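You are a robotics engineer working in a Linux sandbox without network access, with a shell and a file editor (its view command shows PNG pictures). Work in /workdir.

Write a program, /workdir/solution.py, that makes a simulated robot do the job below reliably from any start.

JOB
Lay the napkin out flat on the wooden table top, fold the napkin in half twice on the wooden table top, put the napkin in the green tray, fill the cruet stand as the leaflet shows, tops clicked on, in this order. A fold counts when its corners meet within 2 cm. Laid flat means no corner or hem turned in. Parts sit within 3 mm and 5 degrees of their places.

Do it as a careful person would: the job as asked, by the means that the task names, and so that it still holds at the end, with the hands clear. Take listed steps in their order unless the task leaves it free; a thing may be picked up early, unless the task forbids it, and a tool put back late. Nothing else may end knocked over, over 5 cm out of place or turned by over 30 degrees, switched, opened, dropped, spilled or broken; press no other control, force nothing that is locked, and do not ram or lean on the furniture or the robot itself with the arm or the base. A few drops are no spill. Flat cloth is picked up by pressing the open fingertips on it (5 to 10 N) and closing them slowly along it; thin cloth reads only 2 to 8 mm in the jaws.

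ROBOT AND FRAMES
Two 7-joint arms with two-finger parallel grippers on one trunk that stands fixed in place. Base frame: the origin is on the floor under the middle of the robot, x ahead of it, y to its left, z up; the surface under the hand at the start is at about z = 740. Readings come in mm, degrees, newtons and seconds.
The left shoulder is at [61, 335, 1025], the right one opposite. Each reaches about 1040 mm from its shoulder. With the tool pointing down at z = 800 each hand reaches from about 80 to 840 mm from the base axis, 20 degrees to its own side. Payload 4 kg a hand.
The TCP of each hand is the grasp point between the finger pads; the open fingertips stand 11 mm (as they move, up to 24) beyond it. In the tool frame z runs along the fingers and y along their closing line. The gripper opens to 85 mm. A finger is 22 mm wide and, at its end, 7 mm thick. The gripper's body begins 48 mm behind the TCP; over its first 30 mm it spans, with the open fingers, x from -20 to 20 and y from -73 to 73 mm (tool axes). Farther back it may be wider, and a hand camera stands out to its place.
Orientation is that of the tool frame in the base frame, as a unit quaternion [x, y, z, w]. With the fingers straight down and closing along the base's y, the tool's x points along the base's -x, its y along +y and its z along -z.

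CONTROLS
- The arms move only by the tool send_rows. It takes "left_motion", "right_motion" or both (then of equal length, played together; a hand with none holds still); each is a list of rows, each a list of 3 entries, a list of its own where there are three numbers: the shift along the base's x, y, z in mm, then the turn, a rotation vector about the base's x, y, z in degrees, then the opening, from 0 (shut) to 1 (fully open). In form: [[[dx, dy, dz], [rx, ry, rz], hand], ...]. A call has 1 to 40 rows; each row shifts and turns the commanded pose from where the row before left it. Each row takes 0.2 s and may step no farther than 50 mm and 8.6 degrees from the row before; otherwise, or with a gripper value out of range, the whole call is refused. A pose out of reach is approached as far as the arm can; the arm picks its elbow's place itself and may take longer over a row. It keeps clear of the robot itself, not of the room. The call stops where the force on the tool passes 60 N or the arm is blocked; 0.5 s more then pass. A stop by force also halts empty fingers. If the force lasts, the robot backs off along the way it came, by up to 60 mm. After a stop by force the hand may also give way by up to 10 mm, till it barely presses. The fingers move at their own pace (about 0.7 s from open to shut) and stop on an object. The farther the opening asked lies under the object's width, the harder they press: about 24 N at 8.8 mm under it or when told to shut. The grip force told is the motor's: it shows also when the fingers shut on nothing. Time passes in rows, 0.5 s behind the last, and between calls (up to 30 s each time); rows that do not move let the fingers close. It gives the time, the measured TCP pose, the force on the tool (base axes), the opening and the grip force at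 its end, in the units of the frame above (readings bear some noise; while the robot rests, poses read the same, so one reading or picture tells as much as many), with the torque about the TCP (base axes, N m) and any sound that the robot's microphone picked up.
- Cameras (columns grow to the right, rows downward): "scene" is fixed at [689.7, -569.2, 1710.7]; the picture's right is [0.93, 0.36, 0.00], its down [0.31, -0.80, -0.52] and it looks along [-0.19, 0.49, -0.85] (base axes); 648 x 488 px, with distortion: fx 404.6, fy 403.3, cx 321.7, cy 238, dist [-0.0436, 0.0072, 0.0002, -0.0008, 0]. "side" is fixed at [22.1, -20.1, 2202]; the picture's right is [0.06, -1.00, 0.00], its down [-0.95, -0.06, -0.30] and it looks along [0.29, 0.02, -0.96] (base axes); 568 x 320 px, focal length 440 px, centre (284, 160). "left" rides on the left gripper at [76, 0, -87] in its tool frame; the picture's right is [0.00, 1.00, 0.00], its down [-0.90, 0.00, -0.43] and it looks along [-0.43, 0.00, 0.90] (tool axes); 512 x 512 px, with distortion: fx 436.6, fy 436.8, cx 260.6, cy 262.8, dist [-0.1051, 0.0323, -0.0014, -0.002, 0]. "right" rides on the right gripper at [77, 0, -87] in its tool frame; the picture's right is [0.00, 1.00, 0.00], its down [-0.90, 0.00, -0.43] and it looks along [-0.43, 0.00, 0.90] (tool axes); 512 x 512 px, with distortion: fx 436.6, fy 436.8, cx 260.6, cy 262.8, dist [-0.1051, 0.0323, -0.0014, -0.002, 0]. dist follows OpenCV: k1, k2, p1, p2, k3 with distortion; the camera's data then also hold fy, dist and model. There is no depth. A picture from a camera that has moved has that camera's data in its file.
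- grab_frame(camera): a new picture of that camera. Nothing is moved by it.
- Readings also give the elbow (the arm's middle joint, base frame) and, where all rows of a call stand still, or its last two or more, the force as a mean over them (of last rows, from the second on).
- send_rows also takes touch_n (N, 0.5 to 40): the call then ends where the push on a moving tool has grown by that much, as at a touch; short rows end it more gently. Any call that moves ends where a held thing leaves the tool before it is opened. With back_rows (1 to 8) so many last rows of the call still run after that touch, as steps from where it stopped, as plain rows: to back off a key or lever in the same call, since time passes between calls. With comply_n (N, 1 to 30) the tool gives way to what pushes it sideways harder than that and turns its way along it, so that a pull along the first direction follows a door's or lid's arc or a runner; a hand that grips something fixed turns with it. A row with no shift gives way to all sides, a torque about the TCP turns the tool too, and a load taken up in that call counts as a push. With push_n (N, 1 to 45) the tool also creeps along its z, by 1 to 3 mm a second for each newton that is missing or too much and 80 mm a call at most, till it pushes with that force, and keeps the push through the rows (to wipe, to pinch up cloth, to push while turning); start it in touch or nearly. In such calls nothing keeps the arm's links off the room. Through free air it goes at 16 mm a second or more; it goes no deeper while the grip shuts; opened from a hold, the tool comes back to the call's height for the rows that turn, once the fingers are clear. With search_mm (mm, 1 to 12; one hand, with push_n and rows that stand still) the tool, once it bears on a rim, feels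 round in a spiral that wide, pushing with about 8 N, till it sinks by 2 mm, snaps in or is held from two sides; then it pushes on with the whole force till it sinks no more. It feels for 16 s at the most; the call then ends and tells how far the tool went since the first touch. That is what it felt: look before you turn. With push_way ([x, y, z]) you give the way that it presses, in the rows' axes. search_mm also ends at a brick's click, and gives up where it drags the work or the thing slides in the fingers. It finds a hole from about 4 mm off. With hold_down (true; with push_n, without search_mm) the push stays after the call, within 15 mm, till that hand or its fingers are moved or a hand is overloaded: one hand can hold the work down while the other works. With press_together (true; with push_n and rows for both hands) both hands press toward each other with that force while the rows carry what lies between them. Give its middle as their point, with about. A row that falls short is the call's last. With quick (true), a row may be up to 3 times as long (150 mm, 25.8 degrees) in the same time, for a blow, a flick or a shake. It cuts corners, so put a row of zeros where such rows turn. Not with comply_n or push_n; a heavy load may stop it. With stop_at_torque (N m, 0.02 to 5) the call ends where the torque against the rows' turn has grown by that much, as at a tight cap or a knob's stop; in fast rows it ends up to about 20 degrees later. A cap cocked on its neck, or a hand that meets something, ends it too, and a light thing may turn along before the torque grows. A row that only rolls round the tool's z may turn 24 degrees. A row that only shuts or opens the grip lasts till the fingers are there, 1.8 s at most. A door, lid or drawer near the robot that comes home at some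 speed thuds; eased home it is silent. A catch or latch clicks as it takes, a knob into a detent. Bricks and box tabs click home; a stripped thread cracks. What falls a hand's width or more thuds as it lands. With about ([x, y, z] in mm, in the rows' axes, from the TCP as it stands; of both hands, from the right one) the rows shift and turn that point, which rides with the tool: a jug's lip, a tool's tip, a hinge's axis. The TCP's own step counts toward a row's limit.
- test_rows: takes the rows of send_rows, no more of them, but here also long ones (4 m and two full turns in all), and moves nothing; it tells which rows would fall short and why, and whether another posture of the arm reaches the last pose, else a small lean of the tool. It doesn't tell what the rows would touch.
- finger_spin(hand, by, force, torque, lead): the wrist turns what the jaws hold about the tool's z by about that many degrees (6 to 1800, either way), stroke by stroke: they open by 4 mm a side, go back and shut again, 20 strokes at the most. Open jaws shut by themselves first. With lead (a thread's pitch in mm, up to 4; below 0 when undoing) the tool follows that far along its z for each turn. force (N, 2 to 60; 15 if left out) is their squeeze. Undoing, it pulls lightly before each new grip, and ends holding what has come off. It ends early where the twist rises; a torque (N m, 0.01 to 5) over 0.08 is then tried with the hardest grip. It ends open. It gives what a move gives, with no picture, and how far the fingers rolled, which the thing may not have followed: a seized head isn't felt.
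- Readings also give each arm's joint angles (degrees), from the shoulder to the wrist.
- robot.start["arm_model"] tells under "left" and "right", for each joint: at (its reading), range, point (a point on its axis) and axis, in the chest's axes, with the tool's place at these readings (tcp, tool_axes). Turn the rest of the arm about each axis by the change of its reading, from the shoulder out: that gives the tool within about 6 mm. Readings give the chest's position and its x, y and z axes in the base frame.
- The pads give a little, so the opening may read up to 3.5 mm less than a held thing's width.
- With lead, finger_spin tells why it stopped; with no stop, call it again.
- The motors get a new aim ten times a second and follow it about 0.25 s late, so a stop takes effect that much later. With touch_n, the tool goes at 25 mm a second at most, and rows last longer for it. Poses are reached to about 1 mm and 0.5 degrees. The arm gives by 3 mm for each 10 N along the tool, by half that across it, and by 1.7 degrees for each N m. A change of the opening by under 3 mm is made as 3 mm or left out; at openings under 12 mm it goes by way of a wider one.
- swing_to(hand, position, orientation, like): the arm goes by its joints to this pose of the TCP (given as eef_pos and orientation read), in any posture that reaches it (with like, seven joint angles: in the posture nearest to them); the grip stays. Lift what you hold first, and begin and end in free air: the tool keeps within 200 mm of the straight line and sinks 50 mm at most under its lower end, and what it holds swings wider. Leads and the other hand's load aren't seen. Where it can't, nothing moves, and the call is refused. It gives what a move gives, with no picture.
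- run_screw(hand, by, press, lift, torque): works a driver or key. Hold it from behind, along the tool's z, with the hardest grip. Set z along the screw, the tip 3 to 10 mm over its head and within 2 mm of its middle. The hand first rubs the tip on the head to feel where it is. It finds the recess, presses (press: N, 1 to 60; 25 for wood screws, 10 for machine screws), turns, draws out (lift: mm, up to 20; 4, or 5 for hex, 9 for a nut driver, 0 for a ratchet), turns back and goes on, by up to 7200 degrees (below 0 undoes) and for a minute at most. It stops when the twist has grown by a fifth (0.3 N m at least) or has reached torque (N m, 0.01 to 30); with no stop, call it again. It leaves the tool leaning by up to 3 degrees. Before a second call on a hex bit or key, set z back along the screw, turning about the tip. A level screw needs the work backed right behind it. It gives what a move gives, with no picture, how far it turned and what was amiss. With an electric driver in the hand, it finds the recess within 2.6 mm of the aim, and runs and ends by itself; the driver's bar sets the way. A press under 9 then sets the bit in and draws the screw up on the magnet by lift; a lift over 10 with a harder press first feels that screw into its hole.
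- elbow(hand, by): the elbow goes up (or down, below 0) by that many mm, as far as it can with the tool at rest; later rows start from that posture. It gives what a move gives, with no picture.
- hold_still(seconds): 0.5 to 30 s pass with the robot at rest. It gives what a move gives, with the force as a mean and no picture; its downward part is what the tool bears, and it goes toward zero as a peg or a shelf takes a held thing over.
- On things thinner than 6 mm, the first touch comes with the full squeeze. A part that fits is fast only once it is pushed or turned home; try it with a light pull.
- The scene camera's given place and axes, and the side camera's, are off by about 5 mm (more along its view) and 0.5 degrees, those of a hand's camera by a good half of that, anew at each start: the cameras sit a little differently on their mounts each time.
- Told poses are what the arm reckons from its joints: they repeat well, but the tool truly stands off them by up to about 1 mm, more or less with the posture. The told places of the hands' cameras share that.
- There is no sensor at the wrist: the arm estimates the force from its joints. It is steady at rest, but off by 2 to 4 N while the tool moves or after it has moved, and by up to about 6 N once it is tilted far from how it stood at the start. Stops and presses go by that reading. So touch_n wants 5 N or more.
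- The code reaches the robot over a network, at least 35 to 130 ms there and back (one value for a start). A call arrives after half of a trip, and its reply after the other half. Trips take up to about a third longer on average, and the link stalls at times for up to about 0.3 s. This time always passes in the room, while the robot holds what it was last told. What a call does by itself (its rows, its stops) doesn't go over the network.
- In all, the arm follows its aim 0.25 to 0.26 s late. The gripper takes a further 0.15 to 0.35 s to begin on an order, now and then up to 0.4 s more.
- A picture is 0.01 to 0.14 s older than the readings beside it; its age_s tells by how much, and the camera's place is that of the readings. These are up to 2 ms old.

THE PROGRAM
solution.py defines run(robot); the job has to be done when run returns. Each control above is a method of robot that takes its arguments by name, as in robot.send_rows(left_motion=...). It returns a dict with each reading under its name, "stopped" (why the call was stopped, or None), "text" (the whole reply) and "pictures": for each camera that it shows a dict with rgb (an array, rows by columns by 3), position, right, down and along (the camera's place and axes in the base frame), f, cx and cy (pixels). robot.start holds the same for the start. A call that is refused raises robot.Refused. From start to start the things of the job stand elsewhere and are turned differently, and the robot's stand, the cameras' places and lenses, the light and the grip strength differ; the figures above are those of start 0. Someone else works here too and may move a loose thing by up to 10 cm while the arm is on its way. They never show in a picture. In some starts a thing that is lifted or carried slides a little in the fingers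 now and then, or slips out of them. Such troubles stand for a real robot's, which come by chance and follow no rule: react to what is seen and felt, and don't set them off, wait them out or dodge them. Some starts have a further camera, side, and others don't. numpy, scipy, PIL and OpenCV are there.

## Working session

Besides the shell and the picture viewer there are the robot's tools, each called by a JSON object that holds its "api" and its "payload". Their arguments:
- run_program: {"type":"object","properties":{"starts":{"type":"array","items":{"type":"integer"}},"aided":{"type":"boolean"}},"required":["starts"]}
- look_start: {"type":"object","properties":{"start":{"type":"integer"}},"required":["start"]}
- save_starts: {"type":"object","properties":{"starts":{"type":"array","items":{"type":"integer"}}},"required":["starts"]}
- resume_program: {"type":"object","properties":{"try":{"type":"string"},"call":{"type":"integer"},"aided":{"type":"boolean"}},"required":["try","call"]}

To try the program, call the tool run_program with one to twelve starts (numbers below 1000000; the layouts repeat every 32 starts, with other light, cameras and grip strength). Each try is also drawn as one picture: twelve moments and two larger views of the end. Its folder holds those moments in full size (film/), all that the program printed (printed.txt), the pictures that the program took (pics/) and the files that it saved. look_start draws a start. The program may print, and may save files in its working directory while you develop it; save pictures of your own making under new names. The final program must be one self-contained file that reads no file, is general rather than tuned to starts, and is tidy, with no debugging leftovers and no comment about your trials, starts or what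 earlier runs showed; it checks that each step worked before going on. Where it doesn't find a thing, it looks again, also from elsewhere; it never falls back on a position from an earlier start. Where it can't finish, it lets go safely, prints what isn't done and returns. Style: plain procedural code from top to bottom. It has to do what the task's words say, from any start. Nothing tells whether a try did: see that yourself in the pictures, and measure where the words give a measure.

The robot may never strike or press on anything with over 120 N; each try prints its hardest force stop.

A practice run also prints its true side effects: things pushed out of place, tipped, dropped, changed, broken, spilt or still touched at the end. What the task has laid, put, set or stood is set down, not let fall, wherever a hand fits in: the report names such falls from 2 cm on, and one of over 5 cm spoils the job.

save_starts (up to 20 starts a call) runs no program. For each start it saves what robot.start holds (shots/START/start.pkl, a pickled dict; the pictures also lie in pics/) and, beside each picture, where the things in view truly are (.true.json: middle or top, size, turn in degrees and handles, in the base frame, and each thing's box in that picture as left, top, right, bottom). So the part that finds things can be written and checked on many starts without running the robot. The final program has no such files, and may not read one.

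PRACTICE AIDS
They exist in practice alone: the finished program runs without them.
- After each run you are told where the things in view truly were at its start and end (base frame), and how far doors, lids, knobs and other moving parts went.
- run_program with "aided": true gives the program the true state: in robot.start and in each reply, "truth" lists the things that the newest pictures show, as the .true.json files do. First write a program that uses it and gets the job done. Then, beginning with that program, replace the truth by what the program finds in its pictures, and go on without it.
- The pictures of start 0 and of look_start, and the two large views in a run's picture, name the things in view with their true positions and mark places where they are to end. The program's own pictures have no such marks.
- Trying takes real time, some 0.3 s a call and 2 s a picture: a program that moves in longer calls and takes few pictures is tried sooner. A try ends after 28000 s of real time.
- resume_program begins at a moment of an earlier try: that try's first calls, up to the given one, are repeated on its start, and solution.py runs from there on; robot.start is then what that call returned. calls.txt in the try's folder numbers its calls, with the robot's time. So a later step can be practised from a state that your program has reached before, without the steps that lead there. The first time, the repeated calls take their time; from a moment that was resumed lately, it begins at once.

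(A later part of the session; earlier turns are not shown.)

View /workdir/view/m.png

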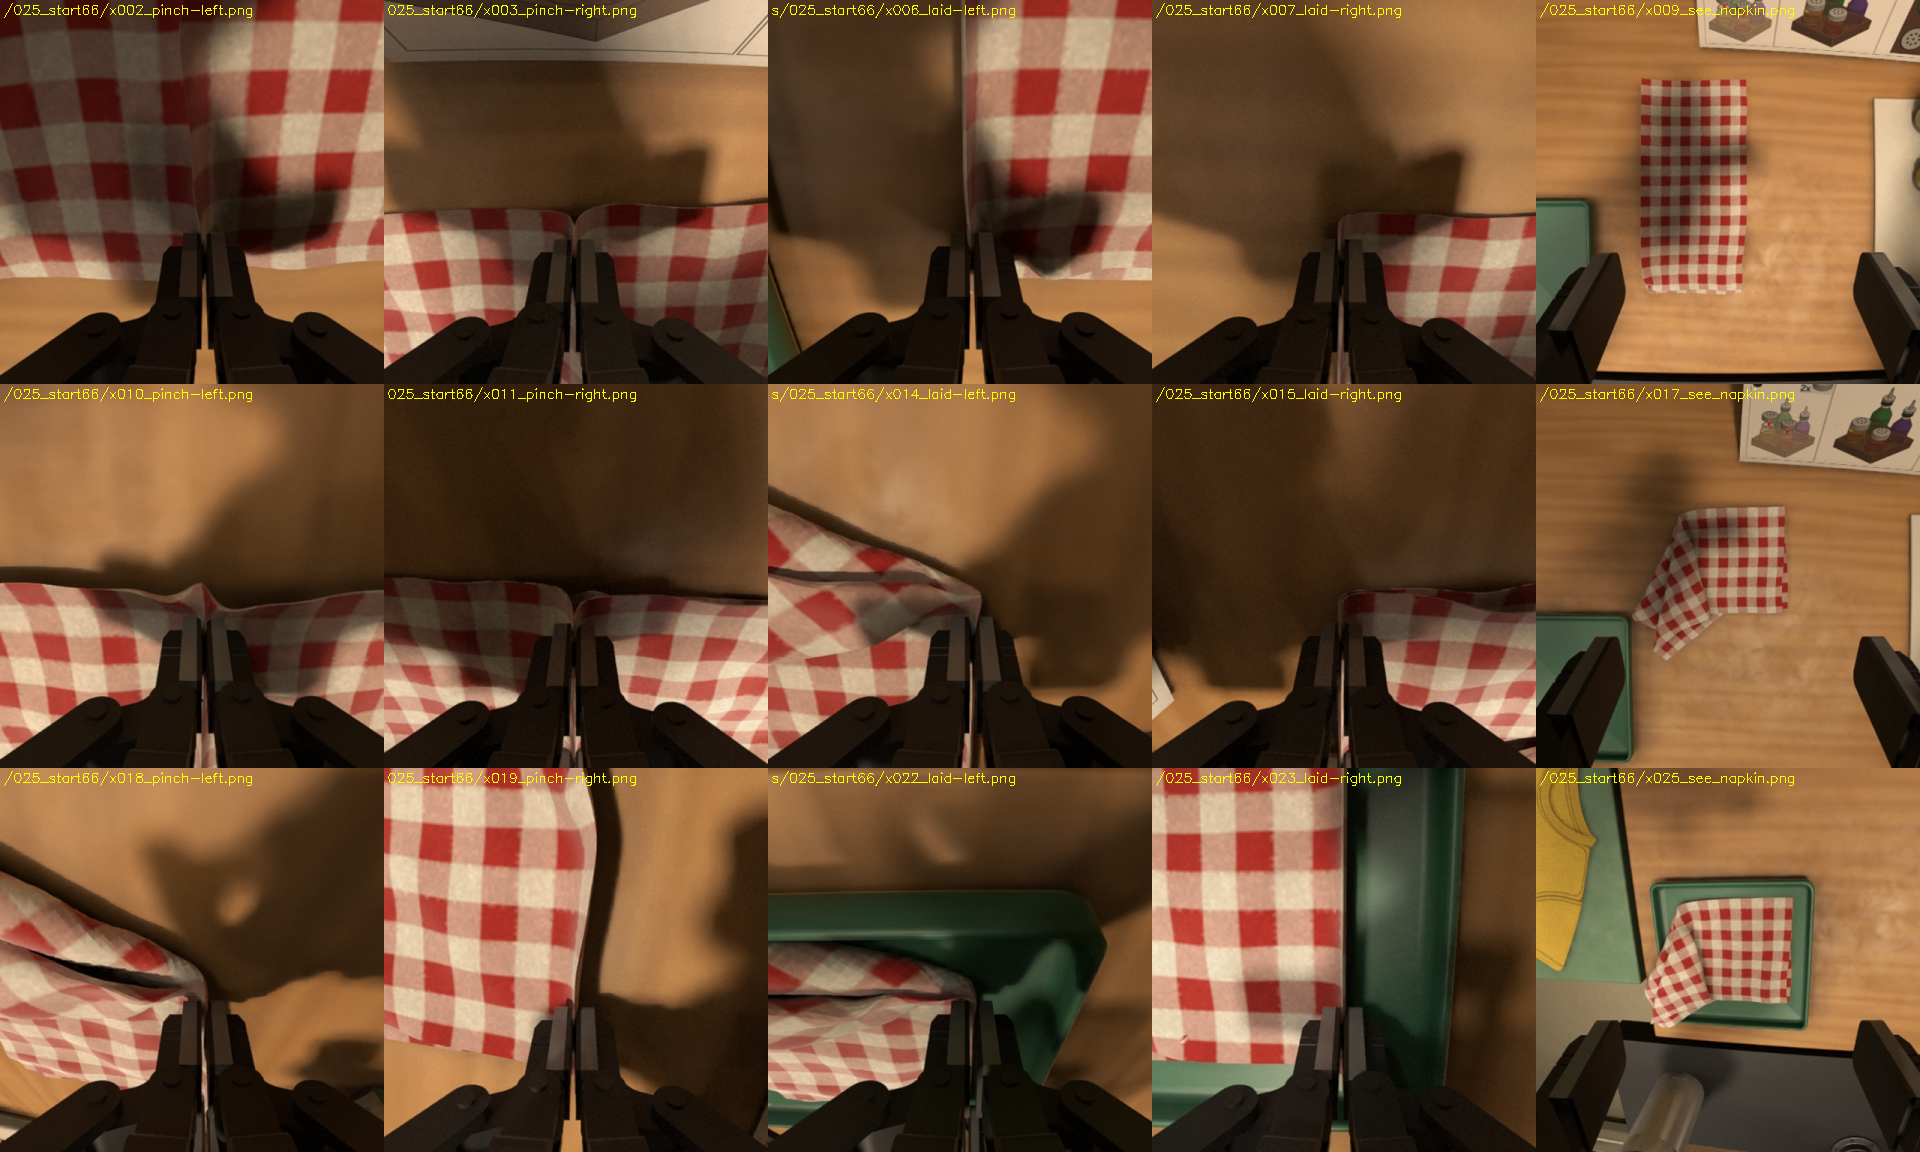

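```bash
cd /workdir; awk '/^def trial/,/^def run/' runs/017_start2/solution.py | cut -c1-200; cut -c1-160 runs/017_start2/log.txt | head -30; sed -n '/fold_second/,/put_in/p' runs/025_start66/log.txt | grep '^    c' | cut -c1-170; sed -n '192,200p' runs/025_start66/calls.txt
```

```text
def trial(P,width,press,n,hold):
    hs=list(P)
    for h in hs: state['grip'][h]=width
    follow(path_to({h:(at_height(p[0],800),p[1]) for h,p in P.items()}))
    follow(path_to({h:(at_height(p[0],748+fingertip_reach(width)),p[1]) for h,p in P.items()},30))
    set_grip(hs,[width]*6,push_n=press)
    set_grip(hs,list(np.linspace(width,0,n+1)[1:]),push_n=hold)
    shift(hs,UP*8,10); set_grip(hs,[0])
    log('trial',width,press,n,hold,[opening(h) for h in hs])
    set_grip(hs,[0]*4,push_n=5); set_grip(hs,list(np.linspace(0,width+4,4)[1:]),push_n=7); shift(hs,UP*30)
def run(robot):
x01_left  {'own_corners': [[273.0, -113.0, 742.0], [584.0, -103.0, 753.0], [591.0, -102.0, 741.0], [275.0, -112.0, 741.0]], 'lies_open': 0.52, 'top_z': 754.0}
trial 42 8 5 7 [0.0, 1.9]
trial 42 20 5 20 [8.0, 1.9]
trial 42 4 5 3 [0.0, 3.2]
trial 60 8 6 7 [3.2, 3.8]
trial 42 8 1 7 [1.6, 9.9]
trial 42 8 5 7 [0.0, 3.8]
trial 42 8 5 7 [1.9, 6.4]
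trial 42 8 12 7 [2.9, 1.9]
trial 60 20 6 20 [6.1, 2.9]
trial 30 12 4 12 [1.6, 1.6]
x02_left end {'own_corners': [[326.0, -137.0, 755.0], [607.0, -108.0, 753.0], [605.0, -117.0, 741.0], [340.0, -148.0, 741.0]], 'lies_open': 0.47, 'top_z': 757.0
    c29 t315 l[461.7  15.5 769.5] F[-2. -0. -0.] o40.0 r[ 462.  -100.9  771.9] F[-0. -1.  1.] o40.0 {'touch_n': 12}   
    c30 t317 l[462.4  14.8 763.8] F[-2.  2.  8.] o40.3 r[462.5 -98.5 766.5] F[-1. -3.  5.] o40.3 {'push_n': 8}   
    c31 t325 l[462.9  13.3 765.5] F[-2.  1.  6.] o2.0 r[463.9 -97.8 768. ] F[ 0. -1.  7.] o2.0 {'push_n': 7}   
192 301.2 s send_rows
193 302.5 s send_rows
194 302.6 s test_rows
195 305.6 s send_rows
196 305.6 s test_rows
197 307.6 s send_rows
198 307.7 s grab_frame
199 308.1 s test_rows
200 312.2 s send_rows
```

```bash
cd /workdir && ls dev && wc -l dev/p*.py
```

```text
base0.py
build.sh
cam.py
data.py
layout.py
lg.py
mock.py
mock2.py
mont.py
moves.py
p0_core.py
p1_look.py
p2_room.py
p3_find.py
p4_survey.py
p5_parts.py
p6_cloth.py
p7_napkin.py
p8_job.py
t1.py
t2.py
t3.py
t4.py
t5.py
t6.py
t7.py
t8.py
truth.py
v.py
x1.py
x2.py
x3.py
x4.py
x5.py
x6.py
xcloth.py
xlib.py
  257 dev/p0_core.py
  132 dev/p1_look.py
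  154 dev/p2_room.py
  228 dev/p3_find.py
  166 dev/p4_survey.py
  332 dev/p5_parts.py
   87 dev/p6_cloth.py
  412 dev/p7_napkin.py
   14 dev/p8_job.py
 1782 total
```

```bash
cd /workdir && cat dev/p7_napkin.py
```

```text
# ---------------------------------------------------------------- handling the napkin

SIDE = {"left": 1, "right": -1}
FINGERS = 24.0
# Where the fingers pinch a corner: along the hem between the hands, and in from it.
CORNER_PINCH = [32.0, 14.0]
V = {"end1": 125, "inset1": 16, "width1": 38, "inset2": 22, "width2": 40, "end2": 125, "width": 44, "inner": 24, "roll": 8, "start": 125}


def work_middle():
    """The middle of the free strip between the board, the tray, the leaflet and the table's near edge."""
    board, tray = state["board"]["foot"], state["tray"]
    tray_side = tray["foot"][1] - TRAY[0] / np.sqrt(2) * np.cos(np.radians(abs(wrap(tray["yaw"], 90)) - 45))
    y = (board[1] + BOARD[1] / 2 + tray_side) / 2
    x = max(470.0, board[0] + TABLE_MIDDLE[0] - TABLE_SIZE[0] / 2 + NAPKIN / 2 + 45)
    far_hem = np.array([(NAPKIN / 2 + 40, side * NAPKIN / 2, TABLE) for side in (1, -1)])
    while local(state["leaflet"], far_hem + [x, y, 0])[:, 0].max() > 0:
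        x -= 4
    return np.array([x, y])


def see_napkin(place, z=TABLE + 1):
    """The whole napkin as the left camera sees it from above; it is searched for if it is not at the place."""
    if distance(position("right"), REST["right"]) > 5:
        rest("right")
    elsewhere = [work_middle() + offset for offset in ((0, 0), (0, 300), (0, -200))]
    for _ in range(7):
        picture = view_from("left", place - [15, 0], yaw=0.0)
        shape = napkin_shape([picture], place, z)
        if shape is None:
            place = elsewhere[0]
            elsewhere = elsewhere[1:] + [place]
            continue
        shape["picture"] = picture
        middle = (shape["outline"].min(0) + shape["outline"].max(0)) / 2
        around = np.c_[shape["outline"], 0 * shape["outline"][:, 0] + z][:, None] + np.mgrid[-9:10:18, -9:10:18, :1].reshape(3, -1).T
        if distance(middle, place) < 25 or distance(middle, place) < 90 and sample(picture["clear"], project(picture, around)).min() > 0.5:
            return shape
        place = middle
    raise Unfinished("the napkin was not found")


def tip_pose(hand, tip, yaw, pitch=0.0, roll=0.0, fingers=FINGERS):
    """The pose with the fingertips' lowest edge at a point, leaning as much more as the arm's reach asks."""
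    outward = direction(bearing(hand, tip))
    way = direction(yaw) if abs(direction(yaw) @ outward) > 0.6 and tip[2] < TABLE + 40 else outward
    for more in sorted(range(-48, 49, 2), key=abs) + [0]:
        axes = tool_axes(yaw, direction(yaw) * pitch + direction(yaw + 90) * roll + way * more)
        point = tip - axes[:, 2] * fingers + UP * 11 * abs(axes[2, 0])
        if wrist_in_range(hand, point, axes):
            break
    return point, axes


def pair_at(middle, z, angle, span, turns, fingers=FINGERS):
    """Poses of both hands, `span` apart on a line that runs toward the left one; turns are (yaw off the line, pitch, roll)."""
    return {hand: tip_pose(hand, at_height(middle + direction(angle) * SIDE[hand] * span / 2, z),
                           angle + turns[hand][0], *turns[hand][1:], fingers=fingers) for hand in turns}


def gap_between(poses, width):
    balls = hand_balls(width)
    left, right = (poses[hand][0] + balls[:, :3] @ poses[hand][1].T for hand in HANDS)
    return float((np.linalg.norm(left[:, None] - right, axis=2) - balls[:, 3] - balls[:, 3:]).min())


def strain(hand, pose, width):
    """How awkward a pose is for an arm: its lean, its wrist's turn and how near it comes to things."""
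    yaw, lean = yaw_and_lean(pose[1])
    swing = abs(wrap(yaw - bearing(hand, pose[0])))
    return (np.linalg.norm(lean) / 12 + max(swing - 130, 0) ** 2 / 150 + max(5 - hand_room([pose], width), 0)
            + 50 * (not wrist_in_range(hand, *pose)))


def plan_pair(stages, span, yaws, width, roll=0.0):
    """The least awkward turns for both hands through stages (middle, z, angle), the first of them on the cloth, and their cost."""
    options = {hand: [] for hand in HANDS}
    for hand in HANDS:
        for yaw in yaws[hand]:
            for pitch in range(-24, 25, 6):
                turns = (yaw, pitch, roll * np.sin(np.radians(yaw + 90)))
                poses = [pair_at(*stage, span, {hand: turns})[hand] for stage in stages]
                askew = abs(poses[0][1][2, 1]) * 57 - abs(roll)
                cost = np.mean([strain(hand, pose, width * (pose is poses[0])) for pose in poses]) + abs(askew)
                options[hand].append((cost, turns, poses))
    plans = [(left[0] + right[0] + max(38 - min(gap_between(dict(zip(HANDS, poses)), width) for poses in zip(left[2], right[2])), 0) / 4,
              {"left": left[1], "right": right[1]}) for left in options["left"] for right in options["right"]]
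    return min(plans, key=lambda plan: plan[0])


def come_over(poses, width, height):
    """Brings the hands to a height over poses, round each other and the things. False if the arms cannot get there."""
    over = {hand: (point + UP * height, axes) for hand, (point, axes) in poses.items()}
    ways = []
    for hand in poses:
        state["grip"][hand] = width
        raise_elbow(hand)
    for level, aside in ((0, 0), (910, 0), (910, 70), (910, 150), (980, 150), (980, 240)):
        stops = [{hand: eased(hand, at_height(point + [0, SIDE[hand] * aside, 0], max(point[2], level)), axes)
                  for hand, (point, axes) in ends.items()}
                 for ends in ({hand: (position(hand), orientation(hand)) for hand in poses}, over)]
        paths = route(stops + [over], 42)
        room = min(hand_room(path, width) for path in paths.values())
        if len(poses) == 2:
            room = min(room, *(gap_between(dict(zip(paths, both)), width) - 30 for both in zip(*paths.values())))
        ways.append((-min(room, 12) // 3, len(ways), paths))
    for _, _, paths in sorted(ways):
        if in_reach({hand: paths[hand] + [poses[hand]] for hand in poses}):
            return not follow(paths)
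    return False


def holding(hands=HANDS):
    return all(opening(hand) > 0.7 for hand in hands)


def clear_off(hands=HANDS):
    """Opens the fingers a little and lifts them off the cloth."""
    set_grip(hands, [12, 24] if max(state["grip"][hand] for hand in hands) < 12 else [state["grip"][hands[0]]])
    follow(path_to({hand: eased(hand, position(hand) + UP * 90, orientation(hand)) for hand in hands}, 25))


def slide_fingers(ways, widths, force):
    """Takes pressed fingers through openings while each hand moves its way by half of the change, so one finger stays put."""
    start = state["grip"][next(iter(ways))]
    steps = np.abs(np.diff([start, *widths])) / 2
    state["grip"].update({hand: float(widths[-1]) for hand in ways})
    send({f"{hand}_motion": [[[*(way * step).tolist(), 0.0], [0.0, 0.0, 0.0], float(width) / FULL_OPENING]
                             for step, width in zip(steps, widths)] for hand, way in ways.items()}, push_n=force)


def pinch(poses, width, way=np.zeros(2)):
    """Presses the open fingertips on the cloth and closes them along it. True if each hand then holds it."""
    hands = list(poses)
    if not come_over(poses, width, 50):
        return False
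    follow(path_to({hand: (point + UP * 6, axes) for hand, (point, axes) in poses.items()}, 8), touch_n=12)
    set_grip(hands, [width] * 7, push_n=8)
    slide_fingers({hand: way for hand in hands}, np.linspace(width, 0, 6)[1:], 7)
    shift(hands, UP * 12, 10)
    if not holding(hands):
        clear_off(hands)
    return state["grip"][hands[0]] == 0


def lay_down(start, end, floor, hang, angle, span, turns):
    """Lowers hanging cloth along a curve that keeps it drawn out behind the hands."""
    shares = np.linspace(0, 1, int(distance(start, end) / 13))
    follow(route([pair_at(start + (end - start) * share, floor + 6 + hang * (1 - share ** 1.6), angle, span, turns)
                  for share in shares]))


def plain_spots(shape):
    """Places on the napkin where both fingertips land on cloth, with room for the hand."""
    cells = shape["cells"][shape["depth"] >= min(26, 0.7 * shape["depth"].max())][::7]
    room = room_at(np.c_[cells, np.zeros(len(cells)) + TABLE + 10], ["tray"])
    return cells[room >= min(50, room.max())]


def fetch_napkin(shape, aside=0.0):
    """Lifts the napkin with one hand off whatever it lies on and lays it lengthwise in the free strip."""
    middle, spots = work_middle() + [0, aside], plain_spots(shape)
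    spot = spots[np.argmin(np.linalg.norm(spots - spots.mean(0) - state["random"].normal(size=2) * 25, axis=1))]
    in_tray = np.abs(local(state["tray"], at_height(spot, 0))[:2]).max() < TRAY[0] / 2
    tip = at_height(spot, floor_at(spot) + 5 * in_tray)
    hand, yaw = min(((hand, yaw) for hand in HANDS for yaw in range(-90, 91, 30)),
                    key=lambda way: strain(way[0], tip_pose(way[0], tip, way[1]), 50) + (way[0] == "right") + abs(way[1]) / 200)
    if hand == "right":
        rest("left")
    if pinch({hand: tip_pose(hand, tip, yaw)}, 50):
        turns = {hand: (0.0, 0.0, 0.0)}
        follow(route([{hand: tip_pose(hand, at_height(spot, 1060), yaw)}, pair_at(middle + [150, 0], 1060, 0, 0, turns)], 35))
        lay_down(middle + [150, 0], middle - [130, 0], TABLE + 6, 260, 0, 0, turns)
        clear_off([hand])


def corner_hold(corner, hem):
    along, inward = corner["hems"][hem], corner["hems"][1 - hem]
    return {"point": corner["point"] + along * CORNER_PINCH[0] + inward * CORNER_PINCH[1], "along": along, "inward": inward}


def ways_to_hold(shape):
    """Pairs of places to lift the napkin by, with their worth: best are two of its corners that share a hem."""
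    corners = [corner for corner in true_corners(shape["picture"], shape) if corner["score"] > 0.27][:5]
    spots = plain_spots(shape)
    spots = [{"point": spot} for spot in np.unique(spots[np.argmax(spots @ direction(np.arange(0, 360, 30)), axis=0)], axis=0)]
    ways = [(distance(first["point"], second["point"]) / 900, first, second) for index, first in enumerate(spots) for second in spots[:index]]
    for index, first in enumerate(corners):
        for spot in spots:
            hem = int(np.argmax(first["hems"] @ (spot["point"] - first["point"])))
            ways.append((first["score"] - 0.3 + first["hems"][hem] @ (spot["point"] - first["point"]) / 800, corner_hold(first, hem), spot))
        for second in corners[:index]:
            between = second["point"] - first["point"]
            for mine, its in ((0, 1), (1, 0), (0, 0), (1, 1)):
                stripes_fit = first["red"][mine] == second["red"][its] and first["red"][1 - mine] != second["red"][1 - its]
                facing = (first["hems"][mine] - second["hems"][its]) @ unit(between) / 2
                straight = facing > 0.95 and np.linalg.norm(between) > 265
                if np.linalg.norm(between) < NAPKIN + 12 and (stripes_fit or straight):
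                    worth = first["score"] + second["score"] + 0.3 * facing + 0.2 * (mine != its) - 0.4 * (not stripes_fit) - 0.3
                    ways.append((worth, corner_hold(first, mine), corner_hold(second, its)))
    return [way for way in ways if distance(way[1]["point"], way[2]["point"]) > 135]


def plan_spreading(left, right):
    """How the hands pinch at two places and which way they then draw the napkin out, and the cost of it."""
    between = left["point"] - right["point"]
    plan = {"middle": (left["point"] + right["point"]) / 2, "angle": heading(between), "span": np.linalg.norm(between), "off": {}}
    yaws, bulk = {}, 0.0
    for hand, hold in zip(HANDS, (left, right)):
        along = hold.get("along", -SIDE[hand] * unit(between))
        swing = wrap(heading(along) + SIDE[hand] * 90 - bearing(hand, hold["point"]))
        plan["off"][hand] = np.clip(swing, -135, 135) - swing
        yaws[hand] = [bearing(hand, hold["point"]) + np.clip(swing, -135, 135) - plan["angle"]]
        bulk += hold.get("inward", np.zeros(2)) @ direction(heading(along) + SIDE[hand] * 90)
    plan["way"] = 1 if bulk < -0.5 else -1
    plan["z"] = max(floor_at(left["point"]), floor_at(right["point"]))
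    cost, plan["turns"] = plan_pair([(plan["middle"], plan["z"], plan["angle"])], plan["span"], yaws, 38)
    crossed = max(abs(wrap(plan["angle"] - 90)) - 95, 0)
    return cost + sum(map(abs, plan["off"].values())) / 12 + crossed / 8 + (plan["way"] > 0), plan


def spread(shape, boldness):
    """Lifts the napkin by two places, draws it taut and lays it down again. False if the hands found no hold."""
    ways = [(worth + boldness * state["random"].normal(), first, second) for worth, first, second in ways_to_hold(shape)]
    plans = []
    for worth, first, second in sorted(ways, key=lambda way: -way[0])[:8]:
        for holds in ((first, second), (second, first)):
            if holds[0]["point"][1] > holds[1]["point"][1] - 90:
                cost, plan = plan_spreading(*holds)
                plans += [(cost / 15 - worth, plan)] * int(cost < 14)
    if not plans:
        return False
    plan = min(plans, key=lambda entry: entry[0])[1]
    span, turns, way = plan["span"], plan["turns"], plan["way"]
    if not pinch(pair_at(plan["middle"], plan["z"], plan["angle"], span, turns), 38):
        return False
    middle, angle = work_middle(), 90 + wrap(plan["angle"] - 90)
    level = {hand: np.array([plan["off"][hand] - 90, 0.0, 0.0]) for hand in HANDS}
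    stops = [pair_at(plan["middle"], TABLE + 110, angle, span - 12, turns)]
    for share in (0.25, 0.5, 0.75, 1.0):
        blend = {hand: level[hand] + (1 - share) * (turns[hand] + np.array([plan["angle"] - angle, 0, 0]) - level[hand]) for hand in HANDS}
        stops.append(pair_at(plan["middle"] + (middle - plan["middle"]) * share, TABLE + min(110 + 330 * share, 335),
                             angle + (90 - angle) * share, min(span - 12, span + (240 - span) * share), blend))
    follow(route(stops, 35))
    tips = [position(hand) + orientation(hand)[:, 2] * FINGERS for hand in HANDS]
    wide = np.arange(3.0, (276 - distance(*tips)) / 2, 3.0)
    if len(wide) and holding():
        follow({hand: [(position(hand) + [0, SIDE[hand] * step, 0], orientation(hand)) for step in wide] for hand in HANDS}, touch_n=6)
    span = distance(*(position(hand) + orientation(hand)[:, 2] * FINGERS for hand in HANDS)) - 4
    end = middle + [way * (NAPKIN / 2 - CORNER_PINCH[1]), 0]
    start = np.array([max(end[0] - way * 335, 235), end[1]])
    follow(route([pair_at(start, TABLE + 325, 90, span, level)], 35))
    lay_down(start, end, TABLE, 292, 90, span, level)
    if span < 255:
        set_grip(HANDS, [0] * 4, push_n=4)
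        slide_fingers({hand: np.array([0.0, SIDE[hand]]) for hand in HANDS}, [13, 26, 38, 38, 38], 4)
    clear_off()
    return True


def both_ways(stages, span, yaws, width, roll=0.0):
    """The better of the two ways to share out the ends of a line: its cost, stages and turns."""
    plans = []
    for flip in (0, 180):
        turned = [(middle, z, angle + flip) for middle, z, angle in stages]
        crossed = max(abs(wrap(turned[0][2] - 90)) - 95, 0)
        if crossed < 45:
            cost, turns = plan_pair(turned, span, dict.fromkeys(HANDS, yaws), width, roll * (1 - flip / 90))
            plans.append((cost + crossed / 8, turned, turns))
    return min(plans, key=lambda plan: plan[0])


def smooth(shape, corners):
    """Draws ridges out of the spread napkin with the open fingertips of both hands, wherever it lies too narrow."""
    pulls = 0
    for first, second, third, fourth in (corners, np.roll(corners, -1, axis=0)):
        for share in (0.18, 0.82):
            ends = [shape["outline"][np.argmin(np.linalg.norm(shape["outline"] - a - (b - a) * share, axis=1))]
                    for a, b in ((fourth, third), (first, second))]
            width, middle = distance(*ends), np.mean(ends, axis=0)
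            if width > NAPKIN - 7:
                continue
            _, ((_, _, angle),), turns = both_ways([(middle, TABLE, heading(ends[0] - ends[1]))], width - 64, (0, 180), FULL_OPENING)
            over, on = (pair_at(middle, TABLE + up, angle, width - 2 * inset, turns, fingertip_reach(FULL_OPENING))
                        for up, inset in ((20, 32), (4, 12)))
            if come_over(over, FULL_OPENING, 25):
                follow(route([over, on], 10))
                set_grip(HANDS, [FULL_OPENING] * 4, push_n=5)
                step = at_height(direction(angle), 0) * (NAPKIN + 4 - width) / 10
                follow({hand: [(position(hand) + SIDE[hand] * step * count, orientation(hand)) for count in range(1, 6)] for hand in HANDS}, push_n=4)
                shift(HANDS, UP * 45, 25)
                pulls += 1
    return pulls


def on_free_wood(shape):
    line = np.c_[shape["outline"], np.zeros(len(shape["outline"])) + TABLE]
    return board_distance(line[:, :2]).min() > -1 and room_at(line).min() > -3


def measure(shape):
    """The corners of the napkin's outline, the lengths of its sides, and how far it strays from that figure."""
    corners, stray = as_rectangle(shape)
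    return corners, np.linalg.norm(np.roll(corners, -1, axis=0) - corners, axis=1), stray


def lay_flat():
    """Works on the napkin until it lies flat and square on the wood."""
    smoothed = misses = passes = 0
    for _ in range(24):
        shape = see_napkin(work_middle())
        corners, sides, stray = measure(shape)
        if sides.min() > NAPKIN - 9 and sides.max() < NAPKIN + 12 and stray < 8 and on_free_wood(shape):
            return shape
        if sides.min() > NAPKIN - 45 and stray < 22 and smoothed < 2 and smooth(shape, corners):
            smoothed += 1
        elif misses < 3 and passes % 5 < 4 and spread(shape, 0.06 * (passes % 5) + 0.12 * misses):
            smoothed, misses, passes = 0, 0, passes + 1
        elif misses < 2 and passes % 5 < 4:
            misses += 1
        else:
            fetch_napkin(see_napkin(work_middle()))
            smoothed, misses, passes = 0, 0, passes + 1
    raise Unfinished("the napkin could not be laid flat")


def fold(ends, inset, width, square, runs):
    """Pinches the crease between two points near its ends, lifts it and lays it down, so that the halves lie on each other."""
    middle, span = np.mean(ends, axis=0), distance(*ends) - 2 * inset
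    angle = square + wrap(heading(ends[0] - ends[1]) - square, 180)
    plans = [both_ways([(middle, TABLE, angle), (start, TABLE + 165, square), (end, TABLE, square)], span, (0, 180), width) for start, end in runs]
    _, (first, (start, _, square), (end, _, _)), turns = min(plans, key=lambda plan: plan[0])
    if not pinch(pair_at(*first, span, turns), width):
        return False
    follow(route([pair_at(middle + unit(start - end) * 30, TABLE + 170, first[2], span, turns)], 20))
    span *= 1.02
    follow(route([pair_at(start, TABLE + 165, square, span, turns)], 25))
    lay_down(start, end, TABLE, 135, square, span, turns)
    held = holding()
    clear_off()
    return held


def folded_to(shape, length, width):
    """The napkin's corners if its outline has the size that even layers give, else None."""
    corners, sides, stray = measure(shape)
    excess = np.sort(sides) - [width, width, length, length]
    return corners if stray < 13 and excess.min() > -14 and excess.max() < 13 else None


def fold_first(shape):
    """Folds the flat napkin about a line that runs away from the robot."""
    middle, corners = work_middle(), measure(shape)[0]
    runs = [(middle - [0, way * 140], middle + [0, way * V["end1"]]) for way in (1, -1)]
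    fold([hem_middle(shape["picture"], *corners[pair]) for pair in ([1, 2], [3, 0])], V["inset1"], V["width1"], 0, runs)
    return folded_to(see_napkin(middle), NAPKIN, NAPKIN / 2)


def fold_second(corners):
    """Folds the long strip across, with the crease on the far side."""
    middle = np.array([work_middle()[0], corners.mean(0)[1]])
    fold([corners[2:4].mean(0), corners[:2].mean(0)], V["inset2"], V["width2"], 90, [(middle - [145, 0], middle + [V["end2"], 0])])
    return folded_to(see_napkin(middle + [45, 0]), NAPKIN / 2, NAPKIN / 2)


def put_in_tray(corners):
    """Takes the folded napkin by its far crease, one finger of each hand on it and one beyond, and lays it in the tray."""
    tray, width = state["tray"], V["width"]
    angle, square = heading(corners[2] - corners[1]), 90 + wrap(tray["yaw"], 90)
    ahead, span = direction(angle - 90), distance(corners[1], corners[2]) - 44
    middle = corners[1:3].mean(0) + ahead * (width / 2 - V["inner"])
    start, end = (tray["foot"][:2] + direction(square - 90) * along for along in (-V["start"], 70))
    stages = [(middle, TABLE + 3, angle), (start, TABLE + 165, square), (end, TABLE + 5, square)]
    _, turns = plan_pair(stages, span, dict.fromkeys(HANDS, (0, 180)), width, V["roll"])
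    if pinch(pair_at(*stages[0], span, turns), width, -ahead):
        turns = {hand: (*turns[hand][:2], 0.0) for hand in HANDS}
        lifted = middle - ahead * 60
        follow(route([pair_at(lifted + (start - lifted) * share, TABLE + 215, angle + (square - angle) * share, span, turns)
                      for share in (0.0, 0.33, 0.67, 1.0)], 22))
        lay_down(start, end, TABLE + 9, 150, square, span, turns)
        clear_off()
    shape = see_napkin(tray["foot"][:2], TABLE + 9)
    inside = np.abs(local(tray, np.c_[shape["outline"], 0 * shape["outline"][:, 0]])[:, :2]).max() < TRAY[0] / 2 - 8
    return inside, folded_to(shape, NAPKIN / 2, NAPKIN / 2)


def uncover_stand():
    """Takes the napkin off the stand, if it lies on it."""
    for _ in range(3):
        shape = see_napkin(work_middle() - [0, 60])
        cells = np.c_[shape["cells"], np.zeros(len(shape["cells"]))]
        if "stand" in state and np.sum(np.abs(local(state["stand"], cells)[:, :2]).max(1) < STAND[0] / 2 - 6) < 700:
            return
        fetch_napkin(shape, 70)
        rest("left")
        survey(["stand"])


def do_napkin():
    for _ in range(4):
        corners = fold_first(lay_flat())
        corners = None if corners is None else fold_second(corners)
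        for _ in range(3):
            if corners is not None:
                inside, corners = put_in_tray(corners)
                if inside and corners is not None:
                    return
                if inside:
                    fetch_napkin(see_napkin(state["tray"]["foot"][:2]))
    raise Unfinished("the napkin could not be folded and put in the tray")
```

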